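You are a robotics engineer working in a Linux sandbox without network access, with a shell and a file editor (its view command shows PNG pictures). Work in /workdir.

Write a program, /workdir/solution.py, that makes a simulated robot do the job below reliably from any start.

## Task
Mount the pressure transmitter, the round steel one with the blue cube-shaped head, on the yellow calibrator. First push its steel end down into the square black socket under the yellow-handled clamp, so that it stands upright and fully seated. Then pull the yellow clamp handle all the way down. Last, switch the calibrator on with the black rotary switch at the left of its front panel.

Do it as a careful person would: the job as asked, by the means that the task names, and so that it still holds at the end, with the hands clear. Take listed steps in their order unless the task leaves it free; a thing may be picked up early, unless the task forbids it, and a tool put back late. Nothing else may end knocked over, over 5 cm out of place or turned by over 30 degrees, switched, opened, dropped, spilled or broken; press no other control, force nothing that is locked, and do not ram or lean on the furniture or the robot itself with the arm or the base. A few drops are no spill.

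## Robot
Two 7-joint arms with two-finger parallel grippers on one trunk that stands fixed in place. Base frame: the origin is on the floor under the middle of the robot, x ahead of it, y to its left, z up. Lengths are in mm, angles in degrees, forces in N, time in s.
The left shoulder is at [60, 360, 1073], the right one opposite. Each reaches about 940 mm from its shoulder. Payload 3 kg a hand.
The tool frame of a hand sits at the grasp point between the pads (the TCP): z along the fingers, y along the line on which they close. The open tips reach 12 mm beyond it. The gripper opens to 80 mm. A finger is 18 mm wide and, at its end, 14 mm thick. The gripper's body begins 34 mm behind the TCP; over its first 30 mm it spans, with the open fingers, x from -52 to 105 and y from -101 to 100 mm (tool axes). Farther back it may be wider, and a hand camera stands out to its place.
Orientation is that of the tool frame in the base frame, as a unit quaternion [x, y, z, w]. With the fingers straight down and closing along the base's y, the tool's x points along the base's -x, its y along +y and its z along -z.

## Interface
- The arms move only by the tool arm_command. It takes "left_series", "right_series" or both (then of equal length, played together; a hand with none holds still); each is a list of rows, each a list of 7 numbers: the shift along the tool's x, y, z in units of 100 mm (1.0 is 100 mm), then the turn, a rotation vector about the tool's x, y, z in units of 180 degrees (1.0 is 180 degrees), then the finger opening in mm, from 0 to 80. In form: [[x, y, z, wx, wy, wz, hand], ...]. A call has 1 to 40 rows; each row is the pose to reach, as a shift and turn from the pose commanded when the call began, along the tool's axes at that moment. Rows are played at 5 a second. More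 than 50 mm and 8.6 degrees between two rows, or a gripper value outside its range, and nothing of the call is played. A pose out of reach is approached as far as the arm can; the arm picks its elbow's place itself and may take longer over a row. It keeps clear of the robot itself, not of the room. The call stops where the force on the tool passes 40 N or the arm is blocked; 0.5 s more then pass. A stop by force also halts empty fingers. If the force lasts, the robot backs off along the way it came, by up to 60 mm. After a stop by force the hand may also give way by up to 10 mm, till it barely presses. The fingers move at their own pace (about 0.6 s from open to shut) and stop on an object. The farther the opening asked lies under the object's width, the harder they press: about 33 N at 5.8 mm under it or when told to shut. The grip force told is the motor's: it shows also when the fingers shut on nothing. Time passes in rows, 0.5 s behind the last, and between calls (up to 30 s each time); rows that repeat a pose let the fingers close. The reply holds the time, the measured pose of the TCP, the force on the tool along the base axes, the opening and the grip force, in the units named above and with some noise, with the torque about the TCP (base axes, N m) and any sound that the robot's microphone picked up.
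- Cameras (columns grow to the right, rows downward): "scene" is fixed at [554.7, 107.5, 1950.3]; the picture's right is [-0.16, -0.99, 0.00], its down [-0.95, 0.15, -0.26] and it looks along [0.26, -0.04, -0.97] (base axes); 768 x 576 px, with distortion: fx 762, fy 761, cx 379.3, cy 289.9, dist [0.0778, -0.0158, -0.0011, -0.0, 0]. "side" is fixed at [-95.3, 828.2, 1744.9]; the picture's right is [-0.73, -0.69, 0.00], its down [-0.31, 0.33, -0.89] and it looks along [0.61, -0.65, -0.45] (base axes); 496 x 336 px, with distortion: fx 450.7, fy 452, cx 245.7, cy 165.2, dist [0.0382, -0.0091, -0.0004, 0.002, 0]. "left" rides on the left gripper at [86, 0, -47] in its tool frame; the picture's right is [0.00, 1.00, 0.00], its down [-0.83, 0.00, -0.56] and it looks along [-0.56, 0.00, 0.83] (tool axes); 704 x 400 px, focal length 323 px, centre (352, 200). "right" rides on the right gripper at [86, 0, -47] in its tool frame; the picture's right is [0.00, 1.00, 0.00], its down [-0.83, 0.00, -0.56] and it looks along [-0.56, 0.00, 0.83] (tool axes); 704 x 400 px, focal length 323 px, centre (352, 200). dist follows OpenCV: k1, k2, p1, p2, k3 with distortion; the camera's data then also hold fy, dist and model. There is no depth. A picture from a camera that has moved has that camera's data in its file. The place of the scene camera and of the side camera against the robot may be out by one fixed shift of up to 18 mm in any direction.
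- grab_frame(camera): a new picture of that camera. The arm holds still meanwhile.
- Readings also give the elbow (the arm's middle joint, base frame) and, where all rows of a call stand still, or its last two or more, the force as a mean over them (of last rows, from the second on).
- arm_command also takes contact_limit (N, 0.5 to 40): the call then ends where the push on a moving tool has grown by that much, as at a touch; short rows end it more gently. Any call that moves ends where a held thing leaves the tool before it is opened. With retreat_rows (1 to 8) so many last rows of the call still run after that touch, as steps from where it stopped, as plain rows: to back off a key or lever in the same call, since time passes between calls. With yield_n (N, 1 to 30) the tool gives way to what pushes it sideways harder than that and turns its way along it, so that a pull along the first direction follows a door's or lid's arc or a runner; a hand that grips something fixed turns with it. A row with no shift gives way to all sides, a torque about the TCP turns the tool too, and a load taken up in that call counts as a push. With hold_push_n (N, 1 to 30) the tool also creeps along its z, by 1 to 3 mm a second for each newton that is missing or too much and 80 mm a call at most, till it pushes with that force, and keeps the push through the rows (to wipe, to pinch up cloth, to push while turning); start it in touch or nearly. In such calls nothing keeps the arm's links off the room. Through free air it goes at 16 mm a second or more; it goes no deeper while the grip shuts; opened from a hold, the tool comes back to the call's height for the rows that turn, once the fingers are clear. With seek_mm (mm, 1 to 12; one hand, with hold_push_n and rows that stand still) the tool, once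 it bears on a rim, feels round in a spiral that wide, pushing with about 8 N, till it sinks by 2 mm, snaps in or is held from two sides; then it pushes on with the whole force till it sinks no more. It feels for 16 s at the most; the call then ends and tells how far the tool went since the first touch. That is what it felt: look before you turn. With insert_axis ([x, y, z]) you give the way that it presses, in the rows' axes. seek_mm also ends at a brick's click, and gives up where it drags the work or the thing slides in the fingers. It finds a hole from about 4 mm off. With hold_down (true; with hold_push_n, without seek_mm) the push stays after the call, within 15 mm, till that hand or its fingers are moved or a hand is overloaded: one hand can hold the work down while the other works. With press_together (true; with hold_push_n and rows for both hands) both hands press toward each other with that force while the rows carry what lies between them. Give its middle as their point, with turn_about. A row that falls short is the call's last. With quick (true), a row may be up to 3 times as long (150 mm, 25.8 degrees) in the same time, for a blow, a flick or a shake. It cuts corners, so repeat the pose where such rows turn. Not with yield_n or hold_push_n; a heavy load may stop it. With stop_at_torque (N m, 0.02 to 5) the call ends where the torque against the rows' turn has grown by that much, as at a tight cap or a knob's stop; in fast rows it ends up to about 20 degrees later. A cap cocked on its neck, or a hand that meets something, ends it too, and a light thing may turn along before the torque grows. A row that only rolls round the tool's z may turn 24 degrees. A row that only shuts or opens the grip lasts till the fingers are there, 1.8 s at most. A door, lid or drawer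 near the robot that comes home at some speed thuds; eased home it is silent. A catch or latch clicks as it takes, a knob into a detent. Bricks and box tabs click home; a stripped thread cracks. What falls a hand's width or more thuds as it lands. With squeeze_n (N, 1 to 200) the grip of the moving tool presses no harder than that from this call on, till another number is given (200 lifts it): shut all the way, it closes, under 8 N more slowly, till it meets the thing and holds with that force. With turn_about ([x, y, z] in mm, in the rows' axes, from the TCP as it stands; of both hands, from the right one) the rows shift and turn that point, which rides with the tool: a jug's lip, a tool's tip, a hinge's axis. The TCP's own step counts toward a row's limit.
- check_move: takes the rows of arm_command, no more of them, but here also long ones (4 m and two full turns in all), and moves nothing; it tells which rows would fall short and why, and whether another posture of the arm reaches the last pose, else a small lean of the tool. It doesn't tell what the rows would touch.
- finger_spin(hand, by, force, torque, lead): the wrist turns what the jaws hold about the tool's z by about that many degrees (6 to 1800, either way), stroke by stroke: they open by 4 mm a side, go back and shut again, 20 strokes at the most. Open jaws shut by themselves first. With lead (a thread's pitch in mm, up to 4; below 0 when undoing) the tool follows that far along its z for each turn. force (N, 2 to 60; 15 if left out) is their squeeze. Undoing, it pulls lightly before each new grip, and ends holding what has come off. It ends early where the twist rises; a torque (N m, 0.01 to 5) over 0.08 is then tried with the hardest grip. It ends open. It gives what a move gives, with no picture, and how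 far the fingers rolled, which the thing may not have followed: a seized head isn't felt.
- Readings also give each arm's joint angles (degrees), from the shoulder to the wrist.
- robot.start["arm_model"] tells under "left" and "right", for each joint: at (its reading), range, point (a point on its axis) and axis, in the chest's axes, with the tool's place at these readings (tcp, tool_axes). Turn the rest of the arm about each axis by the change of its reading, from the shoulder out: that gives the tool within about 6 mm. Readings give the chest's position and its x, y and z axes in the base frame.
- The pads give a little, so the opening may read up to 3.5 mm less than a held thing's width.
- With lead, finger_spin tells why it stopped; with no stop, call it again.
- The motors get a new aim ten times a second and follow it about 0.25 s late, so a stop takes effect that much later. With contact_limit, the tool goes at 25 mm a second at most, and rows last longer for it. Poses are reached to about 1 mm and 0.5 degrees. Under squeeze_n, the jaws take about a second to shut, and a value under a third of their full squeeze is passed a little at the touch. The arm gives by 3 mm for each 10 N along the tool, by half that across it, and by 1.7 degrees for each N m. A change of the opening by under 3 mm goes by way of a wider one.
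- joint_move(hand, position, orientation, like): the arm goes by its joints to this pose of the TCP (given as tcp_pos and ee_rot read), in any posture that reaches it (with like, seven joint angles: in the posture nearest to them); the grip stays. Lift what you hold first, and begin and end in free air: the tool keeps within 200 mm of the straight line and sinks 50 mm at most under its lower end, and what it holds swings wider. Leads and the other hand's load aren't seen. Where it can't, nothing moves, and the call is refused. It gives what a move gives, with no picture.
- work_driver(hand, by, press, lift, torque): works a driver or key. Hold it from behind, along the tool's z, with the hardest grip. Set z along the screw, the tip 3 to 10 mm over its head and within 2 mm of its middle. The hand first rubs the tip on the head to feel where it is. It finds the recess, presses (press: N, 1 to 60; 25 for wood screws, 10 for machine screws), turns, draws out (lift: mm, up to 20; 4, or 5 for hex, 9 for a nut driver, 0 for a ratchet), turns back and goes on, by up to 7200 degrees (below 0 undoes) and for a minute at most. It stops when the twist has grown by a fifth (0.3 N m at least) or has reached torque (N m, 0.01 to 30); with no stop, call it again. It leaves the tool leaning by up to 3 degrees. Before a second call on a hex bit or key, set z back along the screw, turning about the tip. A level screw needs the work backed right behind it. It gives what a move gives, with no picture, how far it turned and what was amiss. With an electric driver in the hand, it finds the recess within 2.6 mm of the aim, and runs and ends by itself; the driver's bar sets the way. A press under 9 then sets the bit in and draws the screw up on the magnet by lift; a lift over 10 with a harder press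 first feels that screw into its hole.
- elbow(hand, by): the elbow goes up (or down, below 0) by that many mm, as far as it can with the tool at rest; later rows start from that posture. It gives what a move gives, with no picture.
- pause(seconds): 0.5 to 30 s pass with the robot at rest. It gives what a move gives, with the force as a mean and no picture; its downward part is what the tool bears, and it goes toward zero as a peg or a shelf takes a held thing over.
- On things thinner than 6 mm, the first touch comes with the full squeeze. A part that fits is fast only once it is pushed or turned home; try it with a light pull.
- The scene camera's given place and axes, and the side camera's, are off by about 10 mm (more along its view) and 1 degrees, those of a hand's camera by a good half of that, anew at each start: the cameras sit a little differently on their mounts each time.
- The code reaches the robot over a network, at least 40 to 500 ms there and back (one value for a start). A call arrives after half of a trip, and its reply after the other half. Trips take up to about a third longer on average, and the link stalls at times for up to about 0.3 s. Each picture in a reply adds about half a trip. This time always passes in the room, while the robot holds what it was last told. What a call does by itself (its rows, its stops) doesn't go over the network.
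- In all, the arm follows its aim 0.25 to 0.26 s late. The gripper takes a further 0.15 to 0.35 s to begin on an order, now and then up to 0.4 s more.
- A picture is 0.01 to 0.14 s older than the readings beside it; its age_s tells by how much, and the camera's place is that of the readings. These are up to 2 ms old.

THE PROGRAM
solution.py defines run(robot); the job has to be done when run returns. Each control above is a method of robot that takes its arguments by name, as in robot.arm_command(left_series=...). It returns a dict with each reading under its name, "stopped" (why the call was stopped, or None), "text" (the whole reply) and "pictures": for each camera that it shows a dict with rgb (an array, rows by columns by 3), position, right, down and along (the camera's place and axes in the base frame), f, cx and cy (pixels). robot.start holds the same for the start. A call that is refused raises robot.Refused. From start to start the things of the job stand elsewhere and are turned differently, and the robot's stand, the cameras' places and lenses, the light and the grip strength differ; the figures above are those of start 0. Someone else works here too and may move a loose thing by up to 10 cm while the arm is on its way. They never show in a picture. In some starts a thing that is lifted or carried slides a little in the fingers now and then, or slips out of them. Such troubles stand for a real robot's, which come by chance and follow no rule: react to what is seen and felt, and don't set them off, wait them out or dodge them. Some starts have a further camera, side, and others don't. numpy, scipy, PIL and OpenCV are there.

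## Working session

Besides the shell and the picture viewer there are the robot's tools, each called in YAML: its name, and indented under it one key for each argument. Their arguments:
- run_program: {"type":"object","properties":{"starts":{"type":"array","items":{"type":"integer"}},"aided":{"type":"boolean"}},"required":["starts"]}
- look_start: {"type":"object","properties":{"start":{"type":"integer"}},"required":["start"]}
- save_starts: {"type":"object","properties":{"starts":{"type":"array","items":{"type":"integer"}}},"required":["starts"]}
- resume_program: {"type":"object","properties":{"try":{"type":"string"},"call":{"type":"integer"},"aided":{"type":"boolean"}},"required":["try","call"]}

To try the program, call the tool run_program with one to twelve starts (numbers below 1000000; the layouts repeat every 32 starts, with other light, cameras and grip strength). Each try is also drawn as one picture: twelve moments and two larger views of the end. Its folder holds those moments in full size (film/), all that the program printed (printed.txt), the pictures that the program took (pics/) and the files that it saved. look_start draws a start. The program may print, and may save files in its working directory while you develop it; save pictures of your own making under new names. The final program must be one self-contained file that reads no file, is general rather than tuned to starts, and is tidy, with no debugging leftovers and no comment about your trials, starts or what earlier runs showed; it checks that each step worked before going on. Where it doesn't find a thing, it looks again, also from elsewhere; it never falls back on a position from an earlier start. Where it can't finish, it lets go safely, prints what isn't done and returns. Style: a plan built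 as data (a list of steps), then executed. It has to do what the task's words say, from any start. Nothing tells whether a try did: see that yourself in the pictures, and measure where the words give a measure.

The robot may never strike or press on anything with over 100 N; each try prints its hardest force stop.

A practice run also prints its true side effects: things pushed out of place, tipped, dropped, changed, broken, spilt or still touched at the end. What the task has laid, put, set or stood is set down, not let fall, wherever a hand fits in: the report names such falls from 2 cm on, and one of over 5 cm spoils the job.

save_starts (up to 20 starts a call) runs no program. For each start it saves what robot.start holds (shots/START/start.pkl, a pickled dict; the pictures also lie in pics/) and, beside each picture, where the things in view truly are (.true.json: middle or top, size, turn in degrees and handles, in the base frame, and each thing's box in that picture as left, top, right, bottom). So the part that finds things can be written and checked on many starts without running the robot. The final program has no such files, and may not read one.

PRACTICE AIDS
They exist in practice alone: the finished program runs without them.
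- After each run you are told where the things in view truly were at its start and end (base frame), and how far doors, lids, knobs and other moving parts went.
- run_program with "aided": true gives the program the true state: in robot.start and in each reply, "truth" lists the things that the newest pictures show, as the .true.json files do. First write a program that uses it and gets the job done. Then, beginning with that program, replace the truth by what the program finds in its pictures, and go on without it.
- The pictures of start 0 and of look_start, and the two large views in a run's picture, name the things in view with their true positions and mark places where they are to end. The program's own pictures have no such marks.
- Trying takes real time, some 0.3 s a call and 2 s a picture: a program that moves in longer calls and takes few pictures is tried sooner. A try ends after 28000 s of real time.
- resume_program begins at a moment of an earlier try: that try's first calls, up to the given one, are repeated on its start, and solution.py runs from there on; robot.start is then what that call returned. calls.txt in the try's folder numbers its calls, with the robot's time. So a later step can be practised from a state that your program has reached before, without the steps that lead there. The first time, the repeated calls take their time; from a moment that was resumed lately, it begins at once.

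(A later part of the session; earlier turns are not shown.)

```bash
cd /workdir; cat src/b_motion.py
```

```text
# ---------------------------------------------------------------- moving the arms

Stroke = namedtuple("Stroke", "cost poses gap detail")     # a path of the tool and its least clearance
Choice = namedtuple("Choice", "score arm joints stroke")   # who plays it, from which posture

LEAST_GAP, LEAST_SLACK = 6, 6
JOINT_STEP = np.array([30, 30, 40, 35, 50, 50, 70])
HAND_BULK = np.array([[0, 0, -60, 115], [0, 0, -170, 55], [0, 0, -250, 50]], float)


class Cell:
    """The robot and what is known of the things around it."""

    def __init__(self, robot):
        self.robot, self.reading = robot, robot.start
        self.rig = None
        self.lever_angle = 0
        self.transmitter = None
        self.clutter = []
        self.arms = [Arm(self, side) for side in ("left", "right")]

    def to_rig(self, frames):
        return np.linalg.inv(self.rig) @ frames

    def obstacles(self, lever=True, transmitter=True, clutter=True):
        boxes = ROOM + FIXTURES + (self.clutter if clutter else [])
        if lever:
            boxes = boxes + (LEVER_DOWN if self.lever_angle else LEVER_UP)
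        if transmitter and self.transmitter is not None:
            centres, radii = place(self.transmitter, TRANSMITTER[:, :3]), TRANSMITTER[:, 3:]
            boxes = boxes + [((centres - radii).min(0), (centres + radii).max(0))]
        return boxes


class Arm:
    def __init__(self, cell, side):
        self.cell, self.side = cell, side
        self.chain = Chain(cell.robot.start, side)
        self.aim = self.reported()      # the pose last commanded, base frame
        self.offset = np.zeros(3)       # where the tool is by its camera, less where it reads
        self.opening = 80
        self.load = None                # the transmitter's pose in the tool frame while it is held
        self.sounds = ""

    def read(self, name):
        return np.array(self.cell.reading[f"{self.side}_{name}"], float)

    def reported(self):
        return pose(Rotation.from_quat(self.read("ee_rot")).as_matrix(), self.read("tcp_pos"))

    def tool(self):
        return self.cell.to_rig(shifted(self.reported(), self.offset))

    def force(self):
        return self.read("ft_force") @ self.cell.rig[:3, :3]

    def width(self):
        return float(self.read("gripper_width"))

    # -- planning

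    def bulk(self, joints):
        """Centres and radii of spheres around the arm and its hand, base frame."""
        around_hand = place(self.chain.forward(joints)[0], HAND_BULK[:, :3])
        return (np.concatenate([self.chain.links(joints), around_hand], 1),
                np.r_[Chain.LINK_RADII, HAND_BULK[:, 3]])

    def link_gaps(self, joints, boxes):
        """Clearance of the links from the boxes, and of the whole arm from the rest of the robot."""
        other = next(arm for arm in self.cell.arms if arm is not self)
        centres, radii = self.bulk(joints)
        links = len(Chain.LINK_RADII)
        gaps = box_gaps(place(np.linalg.inv(self.cell.rig), centres[:, :links]), boxes) - radii[:links]
        theirs, their_radii = other.bulk(other.read("joint angles")[None])
        theirs, their_radii = np.r_[theirs[0], TRUNK[:, :3]], np.r_[their_radii, TRUNK[:, 3]]
        between = np.linalg.norm(centres[:, 3:, None] - theirs, axis=-1) - radii[3:, None] - their_radii
        folded = np.linalg.norm(centres[:, links:, None] - centres[:, None, :6], axis=-1)
        folded -= radii[links:, None] + radii[:6]
        return np.min([gaps.min(1), between.min((1, 2)), folded.min((1, 2))], 0)

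    def reaches(self, poses):
        """Which of the poses the arm reaches with something to spare."""
        if not len(poses):
            return np.zeros(0, bool)
        joints, index = self.chain.postures(self.cell.rig @ np.array(poses))
        return np.isin(np.arange(len(poses)), index[self.chain.slack(joints) > LEAST_SLACK])

    def best(self, strokes, boxes):
        """The stroke and the first posture with the most to spare all along the way, or None."""
        strokes = [stroke for stroke in strokes if stroke.gap >= LEAST_GAP]
        if not strokes:
            return None
        length = max(len(stroke.poses) for stroke in strokes)
        paths = self.cell.rig @ np.array([s.poses[np.minimum(np.arange(length), len(s.poses) - 1)] for s in strokes])
        first, index = self.chain.postures(paths[:, 0])
        joints, slack, room = first, np.full(len(index), 20.0), np.full(len(index), 40.0)
        for k in range(length):
            if not len(index):
                return None
            joints, reached = self.chain.solve(paths[index, k], joints, 4)
            slack = np.minimum(slack, self.chain.slack(joints))
            room = np.minimum(room, self.link_gaps(joints, boxes))
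            good = reached & (slack > LEAST_SLACK) & (room > LEAST_GAP)
            first, index, joints, slack, room = (a[good] for a in (first, index, joints, slack, room))
        if not len(index):
            return None
        merit = np.array([min(stroke.gap, 20) - stroke.cost for stroke in strokes])
        distance = np.abs(first - self.read("joint angles")).sum(1)
        score = merit[index] + 0.6 * slack + 0.3 * room - 0.006 * distance
        k = np.argmax(score)
        return Choice(score[k], self, first[k], strokes[index[k]])

    def route(self, goal):
        """Postures that lead to the goal through free air, and their least clearance."""
        boxes, shape = self.cell.obstacles(), hand(self.opening)

        def steps(corners, size):
            counts = [int(np.ceil(np.max(np.abs(b - a) / size))) + 1 for a, b in zip(corners, corners[1:])]
            return np.vstack([np.linspace(a, b, n)[1:] for a, b, n in zip(corners, corners[1:], counts)])

        def gap(joints):
            tools = self.cell.to_rig(self.chain.forward(joints)[0])
            return min(clearance(tools, shape, boxes).min(), self.link_gaps(joints, boxes).min() + 25)

        now = self.read("joint angles")
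        ends = np.array([now, goal])
        wanted = min(gap(ends) - 4, 40)
        random = np.random.default_rng(0)
        lifted = self.chain.forward(ends)[0]
        detours = []
        for lift in ((-40, 0, 40), (-90, 0, 60), (-60, 0, 160), (-170, 0, 120), (-150, 0, 300)):
            raised = np.array([shifted(tool, self.cell.rig[:3, :3] @ lift) for tool in lifted])
            a, b = self.chain.solve(raised, ends, 20)[0]
            detours += [[a], [b], [(a + b) / 2], [a, b]]
            detours += [[a, np.clip((a + b) / 2 + noise, self.chain.low + 10, self.chain.high - 10), b]
                        for noise in random.normal(0, 25, (8, 7))]
        routes = [[now, *vias, goal] for vias in [[]] + sorted(detours, key=len)]
        best = None
        for corners in routes:
            found = gap(steps(corners, JOINT_STEP / 10))
            if best is None or found > best[1]:
                best = steps(corners, JOINT_STEP), found
            if found >= wanted:
                break
        return best

    # -- acting

    def note(self, reply):
        self.cell.reading = reply
        self.sounds += "".join(line for line in reply["text"].splitlines() if line.startswith("heard"))
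        if reply["stopped"] or "out of reach" in reply["text"]:
            self.aim = self.reported()
            return False
        return True

    def travel(self, goal, target=None):
        """Take the empty hand to a posture, and with a target exactly to that pose."""
        if np.abs(goal - self.read("joint angles")).max() < 2:
            return
        postures, gap = self.route(goal)
        if gap < LEAST_GAP:
            raise Trouble(f"the {self.side} arm has no free way")
        tools = self.chain.forward(postures)[0]
        if target is not None:
            tools[-1] = self.cell.rig @ target
        for k, (posture, tool) in enumerate(zip(postures, tools), 1):
            try:
                reply = self.cell.robot.joint_move(
                    hand=self.side, position=tool[:3, 3].tolist(), like=posture.tolist(),
                    orientation=Rotation.from_matrix(tool[:3, :3]).as_quat().tolist())
            except self.cell.robot.Refused as refusal:
                if k == len(postures):
                    raise Trouble(f"the {self.side} arm cannot get there: {refusal}")
                continue
            self.aim = tool
            if not self.note(reply):
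                raise Trouble(f"the {self.side} arm was stopped on its way")

    def begin(self, choice, opening):
        """Go to where the chosen stroke starts."""
        self.travel(choice.joints, choice.stroke.poses[0])
        self.grip(opening)

    def send(self, aims, **options):
        """Play base frame poses as rows; False if that ended early."""
        for first in range(0, len(aims), 40):
            part = np.array(aims[first:first + 40])
            moves = np.linalg.inv(self.aim) @ part
            rows = np.c_[moves[:, :3, 3] / 100, Rotation.from_matrix(moves[:, :3, :3]).as_rotvec() / np.pi,
                         np.full(len(part), self.opening)]
            reply = self.cell.robot.arm_command(**{f"{self.side}_series": rows.tolist()}, **options)
            self.aim = part[-1]
            if not self.note(reply):
                return False
        return True

    def go(self, *poses, mm=25, dwell=1, **options):
        """Move the tool along straight legs through the poses; False if it ended early."""
        aims = polyline([self.aim] + [shifted(self.cell.rig @ p, -self.offset) for p in poses], mm)
        return self.send([*aims[1:], *[aims[-1]] * dwell], **options)

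    def move(self, *poses, **options):
        if not self.go(*poses, **options):
            raise Trouble(f"the {self.side} hand was stopped: {self.cell.reading['stopped'] or 'out of reach'}")

    def settle(self, target, within=0.7):
        """Take out what a move has left over, in free air."""
        for _ in range(4):
            distance, angle = apart(self.tool(), target)
            if distance < within and angle < 0.6 * within:
                break
            self.aim = self.reported()
            self.move(target, mm=5, dwell=2)

    def grip(self, opening):
        if opening != self.opening:
            self.opening = opening
            self.send([self.aim] * 4)


def choose(arms, strokes, boxes):
    """The best arm and stroke; strokes is a list, or a function that gives the list for an arm."""
    found = [arm.best(strokes(arm) if callable(strokes) else strokes, boxes) for arm in arms]
    return max(filter(None, found), key=lambda choice: choice.score, default=None)


# ---------------------------------------------------------------- the strokes of the job

Transfer = namedtuple("Transfer", "grip goal carry")

APPROACH, GRASP_OPENING, HOVER = 75, 60, RIM + 7
PITCHES = (-30, -15, 0, 15, 25, 35, 42, 48, 55, 62)
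CAGE_OPENING, HANDLE_OPENING = 28, 64
SWITCH_ATTITUDES = [(1, -48, 75, -75), (-1, -58, 67, 104), (-1, -32, 79, 107), (-1, -6, 72, 48),
                    (-1, -6, 60, 52), (1, 1, 54, -128), (1, -11, 77, -137)]


def look_strokes(target, heading, elevation, distance, boxes):
    """Poses from which the hand's camera sees the target, the nearer to the wish the cheaper."""
    strokes = []
    for swing, dip, far in lattice((0, -15, 15, -30, 30, -50, 50), (0, -15, 12), (1, 1.2, 1.5)):
        tool = pose(attitude(heading + swing, 56 - elevation - dip))
        camera = tool @ CAMERA
        tool = shifted(tool, target - camera[:3, 3] - far * distance * camera[:3, 2])
        cost = 0.15 * abs(swing) + 0.2 * abs(dip) + 15 * (far - 1)
        strokes.append(Stroke(cost, tool[None], clearance([tool], hand(80), boxes)[0] - 25, None))
    return strokes


def grip_on_head(face, pitch, higher=0):
    """The tool's pose in the frame of the transmitter that it holds."""
    return pose(attitude(face, pitch), (0, 0, GRIP_HEIGHT + higher))


def pitch_cost(pitch):
    return 0.15 * abs(pitch - 40)


def usable(arm, tools, boxes):
    """Which tool poses are in reach and free to be approached."""
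    tools = np.array(tools)
    _, first, back = np.unique(tools.round(2) + 0.0, axis=0, return_index=True, return_inverse=True)
    free = np.ones(len(first), bool)
    for distance in np.linspace(0, APPROACH, 4):
        free[free] = clearance(tools[first][free] @ pose(position=-distance * Z), hand(GRASP_OPENING), boxes) >= LEAST_GAP
    free[free] = arm.reaches(tools[first][free])
    return free[back.ravel()]


def grasps(arm, source, boxes):
    """(cost, tool pose, grip) for taking the head; shutting fingers turn it square to themselves."""
    found = [(pitch_cost(pitch) + 0.2 * abs(twist) + 6 * (face % 180 != 0) + 0.6 * higher,
              source @ grip_on_head(face + twist, pitch, higher), grip_on_head(face, pitch, higher))
             for face, twist, pitch, higher in lattice((0, 90, 180, 270), (0, -15, 15, -30, 30), PITCHES, (0, 6))]
    good = itertools.compress(found, usable(arm, [tool for _, tool, _ in found], boxes))
    return sorted(good, key=lambda grasp: grasp[0])[:40]


def carry_routes(start, end):
    """Ways for the tool from a grasp to over the goal: the low and short ones first."""
    for extra, height in ((0, GRIP_HEIGHT + 42), (3, GRIP_HEIGHT + 105)):
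        raised = shifted(start, (height - start[2, 3]) * Z)
        if not extra:
            yield 0, [raised, end]
        for front in (-75, -125):
            before = shifted(end, (front - end[0, 3], 0, 0))
            entry = [shifted(before, (height - end[2, 3]) * Z), before, end]
            yield extra, [raised, *entry]
            if raised[0, 3] > front:
                yield extra, [raised, shifted(raised, (front - raised[0, 3], 0, 0)), *entry]


def transfer_strokes(arm, source, goals, boxes):
    """Ways for the arm to take the transmitter from the source to one of the (cost, pose) goals."""
    pairs = [(cost + extra, start, grip, goal) for cost, start, grip in grasps(arm, source, boxes)
             for extra, goal in goals]
    if not pairs:
        return []
    ends = [goal @ grip for _, _, grip, goal in pairs]
    costs = [pair[0] + 0.01 * apart(pair[1], end)[1] + 3 * abs(end[0, 1]) for pair, end in zip(pairs, ends)]
    good = usable(arm, ends, boxes)
    opened, shut = hand(GRASP_OPENING), hand(HEAD_WIDTH)
    strokes = []
    for k in [k for k in np.argsort(costs) if good[k]][:70]:
        (_, start, grip, goal), cost, end = pairs[k], costs[k], ends[k]
        over = shifted(end, (HOVER - goal[2, 3]) * Z)
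        load = np.c_[place(np.linalg.inv(grip), TRANSMITTER[:, :3]), TRANSMITTER[:, 3]]
        in_and_out = np.r_[polyline([backed(start, APPROACH), start]), polyline([end, backed(end, APPROACH)])]
        limit = min(clearance(in_and_out, opened, boxes).min(), 18)
        found = []
        for extra, carry in carry_routes(start, over):
            gap = min(limit, clearance(polyline([start, *carry]), shut, boxes).min(),
                      clearance(polyline(carry, 12), load, boxes).min() + 12)
            found.append((gap - extra, gap, extra, carry))
            if gap >= limit:
                break
        _, gap, extra, carry = max(found, key=lambda entry: entry[0])
        poses = polyline([backed(start, APPROACH), start, *carry, end, backed(end, APPROACH)], 40, 15)
        strokes.append(Stroke(cost + extra, poses, gap, Transfer(grip, goal, carry)))
    return strokes


def seats():
    return [(0, pose(turn(Z, yaw), SEAT * Z)) for yaw in range(0, 360, 15)]


def stopovers(arms, boxes):
    """Free places and turns on the bench from which one of the arms can go on to the socket."""
    spots = lattice((-100, -155), range(-100, 201, 50), (40,))
    room = box_gaps(spots, [box for box in boxes if box is not BENCH])
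    order = np.argsort(-np.minimum(room, 70) + 0.05 * np.abs(spots[:, 1] - 60))
    stands = [pose(turn(Z, yaw), spots[k] * [1, 1, 0]) for k in order[:5] if room[k] > 40 for yaw in range(0, 360, 30)]
    costs = np.full(len(stands), np.inf)
    for arm, pitch in itertools.product(arms, PITCHES):
        grip = grip_on_head(0, pitch)
        if stands and usable(arm, [seat @ grip for _, seat in seats()], boxes).any():
            good = usable(arm, [stand @ grip for stand in stands], boxes)
            costs[good] = np.minimum(costs[good], pitch_cost(pitch))
    return [(cost, stand @ pose(turn(Z, half))) for cost, stand in zip(costs, stands) if cost < np.inf
            for half in (0, 180)]


def cage(grasp, degrees):
    """The tool pose around the clamp's handle when that is pulled down by so much."""
    first, last, sign = grasp
    lever = lever_at(degrees)
    along = unit(first + (last - first) * min(degrees / LEVER_SWING, 1))
    across = sign * unit(np.cross(along, lever[:3, :3] @ HANDLE_AXIS))
    return pose(np.c_[np.cross(across, along), across, along], place(lever, HANDLE - 5 * HANDLE_AXIS))


def clamp_strokes(boxes):
    """Ways to take the handle loosely between the fingers, from the side, and to lead it down."""
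    angles = np.linspace(0, LEVER_SWING + 4, 10)
    levers = np.array([lever_at(angle) for angle in angles])
    shape = hand(HANDLE_OPENING)
    strokes = []
    for heading, pitch, swing, end_pitch, sign in lattice((-75, -60, -45, 45, 60, 75), (60, 75, 88), (0, 15),
                                                          (45, 60, 75), (1, -1)):
        grasp = (attitude(heading, pitch)[:, 2], attitude(heading + swing * np.sign(heading), end_pitch)[:, 2], sign)
        arc = np.array([cage(grasp, angle) for angle in angles])
        squareness = np.abs((arc[:, :3, 1] * levers[:, :3, 0]).sum(1)).min()
        if squareness > 0.6:
            poses = np.array([backed(arc[0], 90), backed(arc[0], 45), *arc, backed(arc[-1], 45), backed(arc[-1], 90)])
            gap = min(clearance(poses, shape, boxes).min(), clearance(np.linalg.inv(levers) @ arc, PALM, LEVER).min())
            strokes.append(Stroke(8 * (1 - squareness), poses, gap, grasp))
    return strokes


def switch_strokes(boxes):
    """Ways to push the upper end of the switch's bar to the right with one fingertip."""
    strokes = []
    for rank, (side, *angles) in enumerate(SWITCH_ATTITUDES):
        rotation = attitude(*angles)
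        tip = lattice(range(-9, 10), side * np.arange(40, 55), range(-9, 13)) @ rotation.T
        depth = SWITCH_FACE + 10 - tip[:, 0].max()
        tip = tip[tip[:, 0] + depth >= SWITCH_FACE]
        corner = tip[np.argmin(tip @ [0, 0.82, 0.57])]
        origin = pose(rotation, (depth, *(SWITCH - corner)[1:]))
        beside = 15 + corner[1] - tip[:, 1].min()
        push = [shifted(origin, (0, y, z)) for y, z in ((beside, 4), (8, 4.5), (2, 6), (-4, 6.5), (-15, 5))]
        for extra, way in enumerate((rotation[:, 2], unit(rotation[:, 2] + X), X)):
            entry = [shifted(push[0], -distance * way) for distance in (90, 30)]
            poses = polyline([*entry, *push[:4]], 15)
            shape = hand(80)
            fingertip = (shape[:, 2] > -12) & (side * shape[:, 1] > 0)
            gap = clearance(poses, shape[~fingertip], boxes).min()
            strokes.append(Stroke(0.5 * rank + extra, poses, gap, (entry, push)))
    return strokes
```

```bash
cd /workdir; cat src/c_sight.py
```

```text
# ---------------------------------------------------------------- how things look

Body = namedtuple("Body", "frame solids")              # solids and their pose in a camera's frame
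Marks = namedtuple("Marks", "points pixels normals colours blur")
Fit = namedtuple("Fit", "state cover share count")     # share: how much of the outline was found

BLACK, YELLOW, BLUE, STEEL, HIDING = range(5)


class Solid:
    """The convex hull of some corners, padded by a radius."""

    def __init__(self, corners, radius, colour):
        self.corners, self.radius, self.colour = np.array(corners, float), radius, colour
        padded = (self.corners[:, None] + radius * lattice(*[(-1, 1)] * 3)).reshape(-1, 3)
        self.planes = np.unique(ConvexHull(padded).equations.round(4), axis=0)


def block(low, high, radius=0, colour=HIDING):
    return Solid(lattice(*zip(np.add(low, radius), np.subtract(high, radius))), radius, colour)


def prism(a, b, radius, sides, colour, first=0):
    """A prism about the line from a to b, which runs along x or along z."""
    ring = [turn(unit(np.subtract(b, a)), first + 360 * k / sides) @ Y * radius for k in range(sides)]
    return Solid(np.r_[np.add(a, ring), np.add(b, ring)], 0, colour)


def mirrored(*solids, spread=0):
    return [Solid((solid.corners + spread / 2 * Y) * [1, side, 1], solid.radius, solid.colour)
            for solid in solids for side in (1, -1)]


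RIG_SOLIDS = [
    block((-32.1, -28.3, 12.9), (-25, 28.3, 32), 1.1, BLACK),            # walls of the socket
    block((25, -28.3, 12.9), (32.1, 28.3, 32), 1.1, BLACK),
    *mirrored(block((-32.1, 21, 12.9), (32.1, 28.3, 32), 1.1, BLACK),
              block((136.3, 105.4, 1.6), (164, 115, 155.4), 4.5, BLACK),  # corner guards
              block((296, 105.4, 1.6), (322, 115, 155.4), 4.5, BLACK),
              block((57, 13, 12), (83, 28, 166))),                       # posts
    block((138.4, -54.9, 91.9), (139.4, 54.9, 121.4), 0, BLACK),         # frame of the display
    Solid([(230.4, -45, 185.8), (230.4, 45, 185.8)], 5.5, BLACK),           # carrying handle
    prism((117, -68, 50.7), (139, -68, 50.7), 12.5, 12, BLACK),          # pressure dial
    prism((134, 75, 45), (139, 75, 45), 12.8, 12, BLACK),                # base of the switch
    block((143, -108.8, 11), (319, 108.8, 150.3), 4, YELLOW),            # case
    block((140, -105, 0), (143, 105, 150)),                              # front panel
    block((116, 62, 29), (130, 88, 61)),                                 # bar of the switch
    block((55, -38, 120), (85, 38, 168)),                                # bolts of the clamp
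]
LEVER_SOLIDS = [Solid([(70.7, 0, 300), (80, 0, 360)], 10.2, YELLOW), *[block(*box) for box in LEVER]]
FINGER_SOLIDS = [block((-9.5, 2, -4.6), (9.6, 9.1, 9.6), 0, BLACK), block((-9.5, -0.5, -4.6), (9.6, 2, 9.6)),
                 block((-9, 9.5, -5), (9, 14.5, 9.6)), block((-10.5, 9.5, -40), (10.5, 24, -5))]
HEAD_MIDDLE = np.array([0, 0, 81.0])
TRANSMITTER_SOLIDS = [
    block((-14.9, -14.9, 66), (14.9, 14.9, 96.3), 3.5, BLUE),
    prism((15, 0, 81), (21, 0, 81), 7, 8, HIDING),                       # cable gland
    prism((0, 0, 15.5), (0, 0, 64), 17.5, 16, STEEL),
    prism((0, 0, 0.4), (0, 0, 15.5), 21.1, 6, STEEL, 30),
]


def ray_entries(body, rays):
    """How far each ray of the camera goes till it meets each solid, or inf; also for stacked frames."""
    inverse = np.linalg.inv(body.frame)
    ways = np.float32(inverse[..., :3, :3] @ rays.T)
    entries = []
    for solid in body.solids:
        rates = np.float32(solid.planes[:, :3]) @ ways + 1e-9
        crossings = np.float32(-solid.planes @ inverse[..., 3:]) / rates
        enter, leave = np.where(rates < 0, crossings, 0).max(-2), np.where(rates > 0, crossings, np.inf).min(-2)
        entries.append(np.where(enter < leave, enter, np.inf))
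    return np.array(entries)


def first_hits(rays, bodies):
    return np.min([ray_entries(body, rays).min(0) for body in bodies], 0)


def hidden(points, bodies):
    """Which points of the camera's frame lie behind one of the bodies."""
    return first_hits(unit(points), bodies) < np.linalg.norm(points, axis=1) - 3


def ramp(values, low, high):
    return np.clip((values - low) / (high - low), 0, 1)


# ---------------------------------------------------------------- pictures

class View:
    """One picture, free of distortion, and the camera's pose as it was given (base frame)."""

    def __init__(self, camera, picture, opening=None):
        self.camera = camera
        self.fingers = None if opening is None else mirrored(*FINGER_SOLIDS, spread=opening)
        self.given = pose(np.array([picture[axis] for axis in ("right", "down", "along")]).T, picture["position"])
        self.focal = np.array([picture["f"], picture.get("fy", picture["f"])])
        self.centre = np.array([picture["cx"], picture["cy"]]) - 0.5
        rgb = np.asarray(picture["rgb"], np.float32)
        self.size = np.array(rgb.shape[1::-1])
        if picture.get("dist") is not None:
            matrix = np.c_[np.r_[np.diag(self.focal), [[0, 0]]], [*self.centre, 1]]
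            maps = cv2.initUndistortRectifyMap(matrix, np.array(picture["dist"], float), None, matrix,
                                               rgb.shape[1::-1], cv2.CV_32FC1)
            rgb = cv2.remap(rgb, *maps, cv2.INTER_LINEAR, borderMode=cv2.BORDER_REPLICATE)
        self.classify(cv2.GaussianBlur(rgb / np.percentile(rgb, 70), (0, 0), 0.6))

    def classify(self, rgb):
        """Masks of the colours, judged against the bench's pale blue, and shades that step at their edges."""
        red, green, blue = cv2.split(rgb)
        light = self.light = (red + green + blue) / 3
        coolness, blueness = (blue - red) / (blue + red + 0.1), (blue - green) / (blue + green + 0.2)
        pale = (coolness > 0.05) & (coolness < 0.24) & (green > 1.09 * red) & (light > 0.65)
        usual = [np.median(image[pale]) for image in (coolness, blueness)] if pale.mean() > 0.04 else (0.12, 0.03)
        coolness, blueness = coolness - usual[0], blueness - usual[1]
        deep_blue = ramp(blueness, 0.04, 0.08) * ramp(coolness, 0.04, 0.1)
        self.bench = np.float32((coolness > -0.055) & (light > 0.33) & (deep_blue < 0.5))
        self.masks = np.array([ramp(rgb.max(2), 0.72, 0.5), ramp(coolness, -0.25, -0.37), deep_blue, 1 - deep_blue])
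        self.shades = np.array([-light, red - blue, 2 * blue - green - red, light + 2 * (red - blue)])

    def project(self, points):
        return self.centre + self.focal * points[..., :2] / np.maximum(points[..., 2:], 1)

    def rays(self, pixels):
        return unit(np.c_[(pixels - self.centre) / self.focal, np.ones(len(pixels))])

    def shows(self, pixels, margin=0):
        return ((pixels >= margin) & (pixels <= self.size - 1 - margin)).all(-1)

    def sample(self, image, pixels):
        return ndimage.map_coordinates(image, [pixels[..., 1], pixels[..., 0]], order=1, mode="nearest")

    def spot(self, frames, points, image):
        """For each frame, the mean of an image over those of its points that are in the picture."""
        pixels = self.project(place(frames, points))
        shown = self.shows(pixels)
        return (self.sample(image, pixels) * shown).sum(-1) / np.maximum(shown.sum(-1), len(points) / 2)

    def outline(self, body, others):
        """Marks along those parts of a body's outline that nothing hides."""
        found = [np.zeros((0, 7))]
        for owner, solid in enumerate(body.solids):
            corners = place(body.frame, solid.corners)
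            if solid.colour == HIDING or corners[:, 2].min() < 15:
                continue
            hull = corners[cv2.convexHull(np.float32(self.project(corners)), returnPoints=False)[:, 0]]
            ends = np.roll(hull, -1, 0)
            counts = np.minimum(np.linalg.norm(self.project(hull) - self.project(ends), axis=1) / 5 + 0.4, 25)
            for a, b, outward, count in zip(hull, ends, unit(np.cross(ends, hull) + 1e-9), counts.astype(int)):
                points = a + (np.arange(count)[:, None] + 0.7) / (count + 0.4) * (b - a) + solid.radius * outward
                found.append(np.hstack([points, np.tile([*outward, owner], (count, 1))]))
        points, outward, owners = np.split(np.concatenate(found), [3, 6], axis=1)
        colours = np.array([solid.colour for solid in body.solids])
        own = colours[owners[:, 0].astype(int)]
        beside = points + outward * (0.3 + 1.5 * points[:, 2:] / self.focal[0])
        entries = ray_entries(body, unit(beside))
        merging = np.isfinite(entries) & (colours[:, None] == own) & (own != STEEL)
        covered = (entries < np.linalg.norm(beside, axis=1) - 3) | merging
        covered &= np.arange(len(colours))[:, None] != owners.T
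        pixels = self.project(points)
        good = self.shows(pixels, 4) & ~covered.any(0) & ~hidden(beside, others)
        return Marks(place(np.linalg.inv(body.frame), points[good]), pixels[good],
                     unit(outward[good, :2] / self.focal), own[good],
                     np.hypot(0.6, 0.4 * self.focal[0] / points[good, 2]))

    def edges(self, marks, offsets):
        """How strongly the picture shows each mark's kind of edge at these offsets along its normal."""
        strengths = np.zeros((len(marks.pixels), len(offsets)))
        for colour in set(marks.colours):
            own = marks.colours == colour
            normals = marks.normals[own, None]
            line = marks.pixels[own, None] + offsets[:, None] * normals
            step = self.sample(self.shades[colour], line - normals) - self.sample(self.shades[colour], line + normals)
            inside = self.sample(self.masks[colour], line - 2 * normals)
            strengths[own] = (np.abs(step) if colour == STEEL else np.maximum(step, 0)) * inside
        return strengths


def nearest_edges(strengths, offsets):
    """For each row, where its best peak near the middle lies, and how far that can be trusted."""
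    before, here, after = strengths[:, :-2], strengths[:, 1:-1], strengths[:, 2:]
    merit = np.where((here > before) & (here >= after), here * np.exp(-(offsets[1:-1] / 2.5) ** 2), 0)
    at = np.arange(len(merit)), merit.argmax(1)
    shift = (after - before)[at] / np.maximum(2 * (2 * here - before - after)[at], 1e-6)
    return offsets[1:-1][at[1]] + np.clip(shift, -1, 1) * (offsets[1] - offsets[0]), ramp(merit[at], 0.05, 0.2)


def best_draw(strengths, slopes, start):
    """Search a normal spread of states for the one that puts most marks on edges."""
    random = np.random.default_rng(0)
    table, middle = ramp(strengths, 0.06, 0.25), strengths.shape[1] // 2
    axes = np.linalg.svd(slopes, full_matrices=False)[2][:9]
    centre, root = axes @ start, np.eye(len(axes))
    origin, slopes = slopes @ start, slopes @ axes.T
    for _ in range(9):
        blur = max(0.4 * np.median(np.linalg.norm(slopes @ root, axis=1)), 0.7)
        smooth = ndimage.gaussian_filter1d(table, blur, axis=1, mode="constant") * (1 + blur / 2)
        draws = centre + 1.2 * random.normal(size=(1200, len(axes))) @ root.T
        columns = np.clip(np.rint(draws @ slopes.T - origin) + middle, 0, 2 * middle).astype(int)
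        scores = np.minimum(smooth, 1)[np.arange(len(table)), columns].sum(1) - 0.6 * (draws ** 2).sum(1)
        elite = draws[np.argsort(-scores)[:60]]
        centre, root = elite.mean(0), np.linalg.cholesky(np.cov(elite.T) + 1e-6 * np.eye(len(axes)))
    return centre @ axes


def fit(mean, cover, shown):
    """Correct a normally spread guess till outlines fall on the edges in the pictures.

    shown(state) lists what is to be seen, as (view, body, the other bodies).
    """
    root = np.linalg.cholesky(cover)
    draw = np.zeros(len(mean))
    for searching in (True, True, False, False, False):
        state = mean + root @ draw
        sights = [(view, view.outline(body, others)) for view, body, others in shown(state)]
        blur = np.concatenate([marks.blur for _, marks in sights])
        if len(blur) < 6:
            return Fit(mean, cover, 0, 0)

        def moved(change):
            return np.concatenate([(view.project(place(body.frame, marks.points)) - marks.pixels) * marks.normals
                                   for (view, marks), (_, body, _) in zip(sights, shown(state + change))]).sum(1)

        slopes = np.array([moved(column / 100) for column in root.T]).T * 100
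        reach = int(np.clip(3.5 * np.linalg.norm(slopes, axis=1).max(), 5, 70))
        offsets = np.arange(-reach, reach + 1) if searching else np.arange(-4, 4.1, 0.5)
        strengths = np.concatenate([view.edges(marks, offsets) for view, marks in sights])
        if searching:
            draw = best_draw(strengths, slopes, draw)
            continue
        misses, trust = nearest_edges(strengths, offsets)
        for _ in range(3):
            agreement = trust / (1 + (misses / (1.5 * blur)) ** 2) ** 2
            weighted = slopes.T * agreement / (2 * blur) ** 2
            information = np.eye(len(mean)) + weighted @ slopes
            step = np.linalg.solve(information, weighted @ misses - draw)
            draw, misses = draw + step, misses - slopes @ step
    share = np.mean((trust > 0.3) & (np.abs(misses) < 1.5 * blur))
    return Fit(mean + root @ draw, root @ np.linalg.solve(information, root.T), share, len(blur))


def nudged(frame, change):
    """The frame shifted and turned in its own axes (mm and degrees)."""
    return frame @ pose(turn(change[3:], 1), change[:3])
```

```bash
cd /workdir; cat src/d_eyes.py; cat src/e_job.py; cat solution.py; cat build.py; cat dev.py
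```

```text
# ---------------------------------------------------------------- finding things

CAMERAS = ("left", "right", "scene", "side")
RIG_DOUBT, HAND_CAMERA_DOUBT, FIXED_CAMERA_DOUBT = (20, 20, 2, 0.02, 0.02, 3), (5, 0.4), (13, 0.7)
CASE_TOP = np.array([230.0, 0, 150])
RIG_PATTERN = [     # points, what they look like, weight
    (lattice((160, 195, 270, 305), (-90, -45, 0, 45, 90), (150,)), YELLOW, 1.0),
    (np.r_[lattice((110, 350), (-80, 0, 80), (150,)), lattice((170, 290), (-140, 140), (150,))], YELLOW, -0.5),
    (np.r_[lattice((-28, 28), (-15, 15), (32,)), lattice((-15, 15), (-24, 24), (32,))], BLACK, 1.5),
    (lattice((-42, 0, 45), (-40, 40), (12,)), BLACK, -0.7),
    (np.r_[lattice((-70,), (-30, 30), (0,)), lattice((-30, 20), (-75, 75), (0,))], BLACK, -0.7),
]
HEAD_HEIGHTS = {"upright": (81, 81 + SEAT), "lying": (16,)}
STANDING_DOUBT, LYING_DOUBT = (5, 5, 0.5, 0.2, 0.2, 8), (5, 5, 3, 4, 4, 8)
LOOSE_DOUBT = (4, 4, 4, 4, 4, 5)
LIKELY = 0.4


def blobs(mask, least):
    """Centre pixels and areas of a mask's patches, the largest first."""
    cleaned = cv2.morphologyEx(np.uint8(mask > 0.5), cv2.MORPH_OPEN, np.ones((3, 3)))
    _, _, stats, centres = cv2.connectedComponentsWithStats(cleaned)
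    areas = stats[:, cv2.CC_STAT_AREA]
    return [(centres[k], areas[k]) for k in 1 + np.argsort(-areas[1:]) if areas[k] >= least]


def at_height(view, camera, pixel, height):
    """Where a pixel's ray from this camera pose meets a level, and how far off that is."""
    ray = camera[:3, :3] @ view.rays(pixel[None])[0]
    distance = (height - camera[2, 3]) / (ray[2] or 1e-9)
    return camera[:3, 3] + distance * ray, distance


def rig_guesses(view):
    """Rough poses of the rig in the base frame, from its yellow case and black socket."""
    smooth = [cv2.GaussianBlur(mask, (0, 0), 2) for mask in view.masks]
    turned = np.array([pose(turn(Z, yaw)) @ pose(position=-CASE_TOP) for yaw in range(0, 360, 4)])
    shifts = lattice(range(-100, 101, 10), range(-100, 101, 10), (0,))
    guesses = []
    for pixel, _ in blobs(view.masks[YELLOW], 300)[:3]:
        top, distance = at_height(view, view.given, pixel, BENCH_HEIGHT + CASE_TOP[2])
        if 0 < distance < 2500:
            frames = np.repeat(turned, len(shifts), 0)
            frames[:, :3, 3] += top + np.tile(shifts, (len(turned), 1))
            seen = np.linalg.inv(view.given) @ frames
            scores = sum(weight * view.spot(seen, points, smooth[colour]) for points, colour, weight in RIG_PATTERN)
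            for _ in range(3):
                best = np.argmax(scores)
                guesses.append((scores[best], frames[best]))
                scores[np.linalg.norm(frames[:, :3, 3] - frames[best, :3, 3], axis=1) < 35] = -9
    return [frame for score, frame in sorted(guesses, key=lambda guess: -guess[0])[:4] if score > 0.4]


def resting_poses(middle, manner):
    """The ways in which the transmitter can rest with the middle of its head at this point."""
    bases = [np.eye(3)] if manner == "upright" else [turn(Y, 93) @ turn(Z, roll) for roll in (90, 180, 270)]
    return np.array([pose(turn(Z, yaw) @ base, middle) @ pose(position=-HEAD_MIDDLE)
                     for base in bases for yaw in range(0, 360, 15)])


class Eyes:
    """Keeps the estimates of the rig's pose and of each camera's mounting error, and finds things."""

    def __init__(self, cell):
        self.cell = cell
        self.anchor = self.state = self.cover = None

    # -- pictures

    def view(self, camera, reply):
        opening = self.cell.reading.get(f"{camera}_gripper_width")
        return View(camera, reply["pictures"][camera], opening)

    def grab(self, camera):
        return self.view(camera, self.cell.robot.grab_frame(camera=camera))

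    def look(self, arm):
        """A new picture from a hand, which also corrects the estimates."""
        view = self.grab(arm.side)
        arm.offset = (view.given @ np.linalg.inv(CAMERA))[:3, 3] - arm.reported()[:3, 3]
        if arm.load is not None:
            self.cell.transmitter = arm.tool() @ arm.load
        self.register(view)
        return view

    def overviews(self):
        """New pictures from the fixed cameras that have been matched to the rig."""
        views = [self.grab(camera) for camera in CAMERAS[2:3] if camera in self.cell.robot.start["pictures"]]
        return [view for view in views if self.register(view)]

    def bodies(self, view, state=None, transmitter=True):
        """The rig, then the fingers if it is a hand's picture, then the other known things."""
        state = self.state if state is None else state
        error = state[6:].reshape(-1, 6)[CAMERAS.index(view.camera)]
        correction = np.linalg.inv(nudged(np.eye(4), error))
        rig = correction @ np.linalg.inv(view.given) @ nudged(self.anchor, state[:6])
        bodies = [Body(rig, RIG_SOLIDS)]
        if view.fingers:
            bodies.append(Body(correction @ np.linalg.inv(CAMERA), view.fingers))
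        bodies.append(Body(rig @ lever_at(self.cell.lever_angle), LEVER_SOLIDS))
        if transmitter and self.cell.transmitter is not None:
            bodies.append(Body(rig @ self.cell.transmitter, TRANSMITTER_SOLIDS))
        return bodies

    # -- the rig

    def match(self, view):
        def shown(state):
            bodies = self.bodies(view, state)
            return [(view, body, bodies[:k] + bodies[k + 1:]) for k, body in enumerate(bodies[:1 + bool(view.fingers)])]

        return fit(self.state, self.cover, shown)

    def adopt(self, found):
        self.state, self.cover = found.state, found.cover
        self.cell.rig = nudged(self.anchor, self.state[:6])

    def register(self, view):
        """Correct the estimates by the rig's and the fingers' outlines; False if they were not found."""
        found = self.match(view)
        if found.share > 0.55:
            self.adopt(found)
        return found.share > 0.55

    def find_rig(self, view):
        """Start the estimates afresh from this picture; False if it does not show the calibrator."""
        doubt = np.r_[RIG_DOUBT, np.repeat([HAND_CAMERA_DOUBT] * 2 + [FIXED_CAMERA_DOUBT] * 2, 3)]
        self.state, self.cover = np.zeros(len(doubt)), np.diag(doubt ** 2)
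        tried = []
        for self.anchor in rig_guesses(view):
            found = self.match(view)
            if found.share > 0.55 and found.count > (150 if view.fingers else 50):
                tried.append((found.share * found.count, self.anchor, found))
        if tried:
            _, self.anchor, found = max(tried, key=lambda entry: entry[0])
            self.adopt(found)
        return bool(tried)

    # -- the transmitter

    def likeness(self, views, frames):
        """How well poses that share the place of the head explain the pictures' colours; 1 is perfect."""
        total, weight = np.zeros(len(frames)), 0.6
        disc = lattice(range(-90, 91, 3), range(-90, 91, 3))
        disc = disc[np.hypot(*disc.T) < 91]
        for view in views:
            bodies = self.bodies(view, transmitter=False)
            seen = bodies[0].frame @ frames
            middle = place(seen[0], HEAD_MIDDLE)
            across = unit(np.cross(middle, Y))
            points = middle + disc @ [across, np.cross(across, unit(middle))]
            pixels, rays = view.project(points), unit(points)
            limit = np.where(view.shows(pixels), first_hits(rays, bodies), 0)
            entries = ray_entries(Body(seen, TRANSMITTER_SOLIDS[:3]), rays)
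            part = np.where(entries.min(0) < limit, entries.argmin(0), 3)
            blue, black, bench = (view.sample(mask, pixels) for mask in (view.masks[BLUE], view.masks[BLACK], view.bench))
            around = (np.hypot(*disc.T) < 36) & (limit > np.linalg.norm(middle))
            evidence = np.array([2 * blue - 1, 4 * black - 2, 0.1 - 0.25 * bench - blue, -blue * around])
            total += evidence[part, np.arange(len(disc))].sum(1) / 150
            weight += around[np.hypot(*disc.T) < 20].mean()
        return total / max(weight - 0.6, 0.6)

    def refine(self, views, guess, doubt):
        """Fit the transmitter's outline; doubt is in the rig's axes, about the middle of the head."""
        about = pose(position=place(guess, HEAD_MIDDLE))
        scenes = [(view, self.bodies(view, transmitter=False)) for view in views]

        def frame(state):
            return nudged(about, state) @ np.linalg.inv(about) @ guess

        def shown(state):
            return [(view, Body(bodies[0].frame @ frame(state), TRANSMITTER_SOLIDS), bodies) for view, bodies in scenes]

        found = fit(np.zeros(6), np.diag(np.square(doubt, dtype=float)), shown)
        return frame(found.state), found.share

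    def search(self, views):
        """The transmitter's pose, wherever on the bench it stands or lies, or None."""
        guesses = []
        for view in views:
            camera = np.linalg.inv(self.bodies(view)[0].frame)
            for (pixel, area), (manner, heights) in itertools.product(blobs(view.masks[BLUE], 30), HEAD_HEIGHTS.items()):
                for height in heights:
                    middle, distance = at_height(view, camera, pixel, height)
                    size = area * (distance / view.focal[0]) ** 2 * view.rays(pixel[None])[0, 2] ** 3
                    inside = np.all((middle[:2] > WORK_AREA[0]) & (middle[:2] < WORK_AREA[1]))
                    if distance > 0 and inside and 300 < size < 2600:
                        frames = resting_poses(middle, manner)
                        scores = self.likeness(views, frames)
                        guesses.append((scores.max(), frames[scores.argmax()], manner))
        found = []
        for _, guess, manner in sorted(guesses, key=lambda entry: -entry[0])[:3]:
            frame, share = self.refine(views, guess, STANDING_DOUBT if manner == "upright" else LYING_DOUBT)
            found.append((self.likeness(views, frame[None])[0], share, frame))
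        self.last = found
        likeness, _, frame = max(found, key=lambda entry: entry[0] + entry[1], default=(0, 0, None))
        return frame if likeness > LIKELY else None

    def clutter(self, views):
        """Boxes around whatever stands loose on the bench: what no picture shows to be empty."""
        step, levels = 8, np.arange(4, 130, 10)
        axes = [np.arange(low + 14, high, step) for low, high in zip(*WORK_AREA)]
        shape = len(axes[0]), len(axes[1]), len(levels)
        voxels = lattice(*axes, levels)
        empty, seen = np.zeros(len(voxels), bool), np.zeros(len(voxels), int)
        for view in views:
            bodies = self.bodies(view)
            points = place(bodies[0].frame, voxels)
            pixels = view.project(points)
            clear = view.shows(pixels) & ~empty
            clear[clear] = np.isinf(first_hits(unit(points[clear]), bodies))
            bare = cv2.morphologyEx(view.bench, cv2.MORPH_CLOSE, np.ones((3, 3)))
            empty[clear] = view.sample(bare, pixels[clear]) > 0.9
            seen += clear
        heights = 10 * np.cumprod(~empty.reshape(shape), 2).sum(2)
        ground = voxels.reshape(*shape, 3)[:, :, 0]
        known = self.cell.obstacles(lever=False, clutter=False)[1:] + [LEADS]
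        loose = (heights >= 20) & (seen.reshape(shape)[..., :2].max(2) >= 2) & (box_gaps(ground, known) > 12)
        labels, count = ndimage.label(ndimage.binary_opening(loose, np.ones((2, 2))))
        return [((*(ground[labels == k].min(0)[:2] - step / 2), 0),
                 (*(ground[labels == k].max(0)[:2] + step / 2), np.percentile(heights[labels == k], 80)))
                for k in range(1, count + 1)]


# ---------------------------------------------------------------- the job

REST_POSTURES = [np.array([swing, -35, 0, 105, 0, 105, 0], float) for swing in (-15, 0, -35, 15)]
SURVEY_TARGET = np.array([-20.0, 20, 40])


class Job:
    def __init__(self, robot):
        self.cell = Cell(robot)
        self.eyes = Eyes(self.cell)
        self.arm = None         # the arm at work
        self.holding = None     # the grip on the transmitter while it is in the hand

    # -- looking

    def rest(self, arm):
        """Put an arm out of the way."""
        for posture in REST_POSTURES:
            if arm.route(posture)[1] > 20:
                return arm.travel(posture)

    def look_at(self, target, swing=0, elevation=55, distance=400):
        """Take a picture of the target with the working hand, from about its shoulder's side."""
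        way = target - place(np.linalg.inv(self.cell.rig), self.arm.chain.shoulder)
        heading = np.clip(np.degrees(np.arctan2(way[1], way[0])), -40, 20) + swing
        boxes = self.cell.obstacles()
        choice = self.arm.best(look_strokes(target, heading, elevation, distance, boxes), boxes)
        if choice is None:
            raise Trouble(f"the {self.arm.side} hand finds no place to look from")
        self.arm.begin(choice, 80)
        return self.eyes.look(self.arm)

    def employ(self, arm):
        """Put this arm to work and the other at rest, and measure the scene with its camera."""
        self.arm = arm
        self.rest(next(other for other in self.cell.arms if other is not arm))
        self.eyes.survey([self.look_at(SURVEY_TARGET, swing) for swing in (25, -25)])

    def pick_arm(self, strokes, **which):
        """Choose a stroke; the arm at work is kept unless the other one does clearly better."""
        def best(arm):
            boxes = self.cell.obstacles(**which)
            return arm.best(strokes(arm, boxes), boxes)

        choice = best(self.arm)
        if choice is None or choice.score < 24:
            other = next(arm for arm in self.cell.arms if arm is not self.arm)
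            self.rest(self.arm)
            rival = best(other)
            if rival and (choice is None or rival.score > choice.score + 5):
                self.employ(other)
                return best(other)
        return choice

    def find_calibrator(self):
        self.eyes.find_rig()
        self.employ(min(self.cell.arms, key=lambda arm: np.linalg.norm(arm.chain.shoulder - self.cell.rig[:3, 3])))

    # -- the transmitter

    def is_seated(self):
        frame = self.cell.transmitter
        return frame is not None and tilt(frame) < 4 and np.all(np.abs(frame[:3, 3] - SEAT * Z) < (7, 3.5, 3))

    def mount(self):
        for _ in range(8):
            if self.is_seated():
                return
            source = self.cell.transmitter
            choice = self.pick_arm(lambda arm, boxes: transfer_strokes(arm, source, seats(), boxes), transmitter=False)
            if choice is None:
                goals = stopovers(self.cell.arms, self.cell.obstacles(transmitter=False))
                choice = self.pick_arm(lambda arm, boxes: transfer_strokes(arm, source, goals, boxes), transmitter=False)
            if choice is None:
                raise Trouble("no hand can take the transmitter where it is")
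            if self.pick_up(choice, source):
                self.put_down(choice.stroke.detail)
        raise Trouble("the transmitter did not get into the socket")

    def pick_up(self, choice, source):
        """Grasp the transmitter; False if it is no longer where the stroke expects it."""
        arm = self.arm
        arm.begin(choice, GRASP_OPENING)
        seen = self.cell.transmitter = self.eyes.track(self.eyes.look(arm), source)
        distance, angle = apart(seen, source)
        if distance > 6 or angle > 10:
            return False
        grasp = shifted(backed(choice.stroke.poses[0], -APPROACH), seen[:3, 3] - source[:3, 3])
        arm.move(backed(grasp, 30))
        arm.move(grasp, mm=5, contact_limit=6)
        arm.settle(grasp, 1.5)
        arm.grip(0)
        if not HEAD_WIDTH - 4 < arm.width() < HEAD_WIDTH + 18:
            raise Trouble("the fingers did not get hold of the transmitter's head")
        self.holding = np.linalg.inv(self.eyes.track(self.eyes.look(arm), arm.tool() @ np.linalg.inv(choice.stroke.detail.grip))) @ arm.tool()
        return True

    def put_down(self, transfer):
        arm = self.arm
        arm.move(*transfer.carry, mm=20)
        view = self.eyes.look(arm)
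        self.holding = np.linalg.inv(self.eyes.track(view, arm.tool() @ np.linalg.inv(self.holding))) @ arm.tool()
        end = transfer.goal @ self.holding
        if transfer.goal[2, 3] == SEAT:
            self.insert(end)
        arm.go(shifted(arm.tool(), (end[2, 3] - 6 - arm.tool()[2, 3]) * Z), mm=4, contact_limit=10)
        arm.grip(GRASP_OPENING)
        self.holding = None
        arm.move(backed(arm.tool(), APPROACH))
        self.cell.transmitter = self.eyes.track(self.eyes.look(arm), transfer.goal)

    def insert(self, seated):
        arm = self.arm
        over = shifted(seated, (HOVER - SEAT) * Z)
        arm.move(over)
        arm.settle(over)
        if not arm.go(shifted(seated, 8 * Z), mm=3, contact_limit=4):
            arm.send([arm.aim] * 2, hold_push_n=10, seek_mm=5, insert_axis=(-arm.tool()[2, :3]).tolist())

    # -- the clamp

    def pull_clamp(self):
        choice = self.pick_arm(lambda arm, boxes: clamp_strokes(boxes), lever=False)
        if choice is None:
            raise Trouble("no hand reaches the clamp's handle")
        arm, grasp = self.arm, choice.stroke.detail
        arm.begin(choice, HANDLE_OPENING)
        self.eyes.look(arm)
        arm.move(cage(grasp, 0), mm=15)
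        arm.grip(CAGE_OPENING)
        arm.sounds = ""
        arm.move(*[cage(grasp, angle) for angle in range(3, LEVER_SWING - 8, 3)], dwell=0)
        arm.go(*[cage(grasp, angle) for angle in range(LEVER_SWING - 8, LEVER_SWING + 9)], contact_limit=14)
        self.cell.lever = LEVER_DOWN
        arm.grip(HANDLE_OPENING)
        arm.move(backed(cage(grasp, LEVER_SWING), 90))
        self.eyes.look(arm)

    # -- the switch

    def switch_on(self):
        choice = self.pick_arm(lambda arm, boxes: switch_strokes(boxes))
        if choice is None:
            raise Trouble("no hand reaches the switch")
        arm = self.arm
        (far, near), push = choice.stroke.detail
        arm.begin(choice, 80)
        self.eyes.look(arm)
        arm.move(near, mm=15)
        self.eyes.look(arm)
        arm.settle(near)
        arm.move(push[0], mm=5, contact_limit=6)
        arm.settle(push[0])
        arm.sounds = ""
        arm.go(*push[1:], mm=1.5, contact_limit=13)
        arm.move(shifted(push[1], 3 * Z), mm=4)
        arm.move(near, far, mm=12)
        self.eyes.look(arm)

    def withdraw(self):
        self.rest(self.arm)


Step = namedtuple("Step", "name action")

PLAN = [
    Step("find the calibrator", Job.find_calibrator),
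    Step("seat the transmitter in the socket", Job.mount),
    Step("pull the clamp handle down", Job.pull_clamp),
    Step("switch the calibrator on", Job.switch_on),
    Step("take the hands away", Job.withdraw),
]


def run(robot):
    job = Job(robot)
    for step in PLAN:
        step.action(job)
import sys,traceback; sys.path.insert(0,'/workdir')
from dev import *
import main
class Eyes:
    def __init__(s,cell): s.c=cell;s.seen={}
    def find_rig(s): s.c.rig=rig_of(s.c.robot.start);s.note(s.c.robot.start);s.c.transmitter=item_of(s.c.robot.start,s.c.rig)
    def note(s,r):
        Fi=np.linalg.inv(s.c.rig)
        for t in things(r):
            if t['name'] in('data logger','meter register'):
                c=place(Fi,t['centre']);h=np.abs(Fi[:3,:3]@turn(Z,t['yaw']))@np.array(t['size'])/2;s.seen[tuple(t['centre'])]=(c-h,c+h)
        s.c.clutter=list(s.seen.values())
    def look(s,a):
        r=snap(a,sys._getframe(1).f_code.co_name);s.note(r);return r
    def survey(s,views):
        t=item_of(views[-1],s.c.rig)
        if t is not None: s.c.transmitter=t
    def track(s,v,guess):
        t=named(v).get('pressure transmitter')
        if not t or t['tilt']>8: raise Trouble('lost')
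        return item_of(v,s.c.rig)
main.Eyes=Eyes
note=Arm.note
def note2(a,reply):
    ok=note(a,reply);f=sys._getframe(1);n=[]
    while f and len(n)<4: n.append(f.f_code.co_name);f=f.f_back
    if 'travel' not in n or not ok: say(a,a.side[0]+' '+'<'.join(x for x in n if x not in('send','go','move')))
    return ok
Arm.note=note2
def run(robot):
    job=Job(robot)
    try:
        for step in PLAN: print('==',step.name);step.action(job)
    except Trouble as e:
        print('TROUBLE',e)
        a=job.arm;snap(a,'trouble');job.cell.transmitter=None
        a.grip(80);a.go(backed(a.tool(),60));a.go(shifted(a.tool(),100*Z))
        for sw in(25,-25): job.look_at(SURVEY_TARGET,sw)
    finally: pickle.dump(LOG,open('log.pkl','wb'));print('END'+' '*1500)
import glob
open('/workdir/main.py','w').write(''.join(open(f).read() for f in sorted(glob.glob('/workdir/src/[a-z]_*.py'))))
import sys,pickle;sys.path.insert(0,'/workdir')
import build
from main import *
np.set_printoptions(suppress=True,precision=1,linewidth=200)
def things(r):
    t=r['truth']
    return t['things'] if isinstance(t,dict) else t
def named(r): return {x['name']:x for x in things(r)}
def rig_of(r):
    po=named(r)['transmitter port'];return pose(turn(Z,po['yaw']+90),[*po['top'][:2],850])
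def item_of(r,rig):
    t=named(r).get('pressure transmitter')
    return t and np.linalg.inv(rig)@pose(turn(Z,t['yaw']-90),np.array(t['centre'])-48*Z)
def say(a,tag=''):
    r=a.cell.reading;extra=[l for l in r['text'].split('\n') if not l.startswith(('left_','right_','chest','time'))and 'joints allow' not in l]
    print(tag,'t',r['time'],'p',a.tool()[:3,3],'F',a.force(),'M',(a.read('ft_torque')@a.cell.rig[:3,:3]).round(2).tolist(),'w',a.width(),a.read('finger_force'),'q',a.read('joint angles').round().astype(int),extra)
LOG=[]
def snap(a,tag=''):
    r=a.cell.robot.grab_frame(camera=a.side);LOG.append((tag,a.side,a.cell.reading,r));p=r['pictures'][a.side]
    a.offset=(pose(np.array([p['right'],p['down'],p['along']]).T,p['position'])@np.linalg.inv(CAMERA))[:3,3]-a.reported()[:3,3]
    t=named(r).get('pressure transmitter')
    if t: print('   truth',place(np.linalg.inv(a.cell.rig),t['centre']),t['yaw'],t['tilt'],'tool',a.tool()[:3,3])
    return r
```

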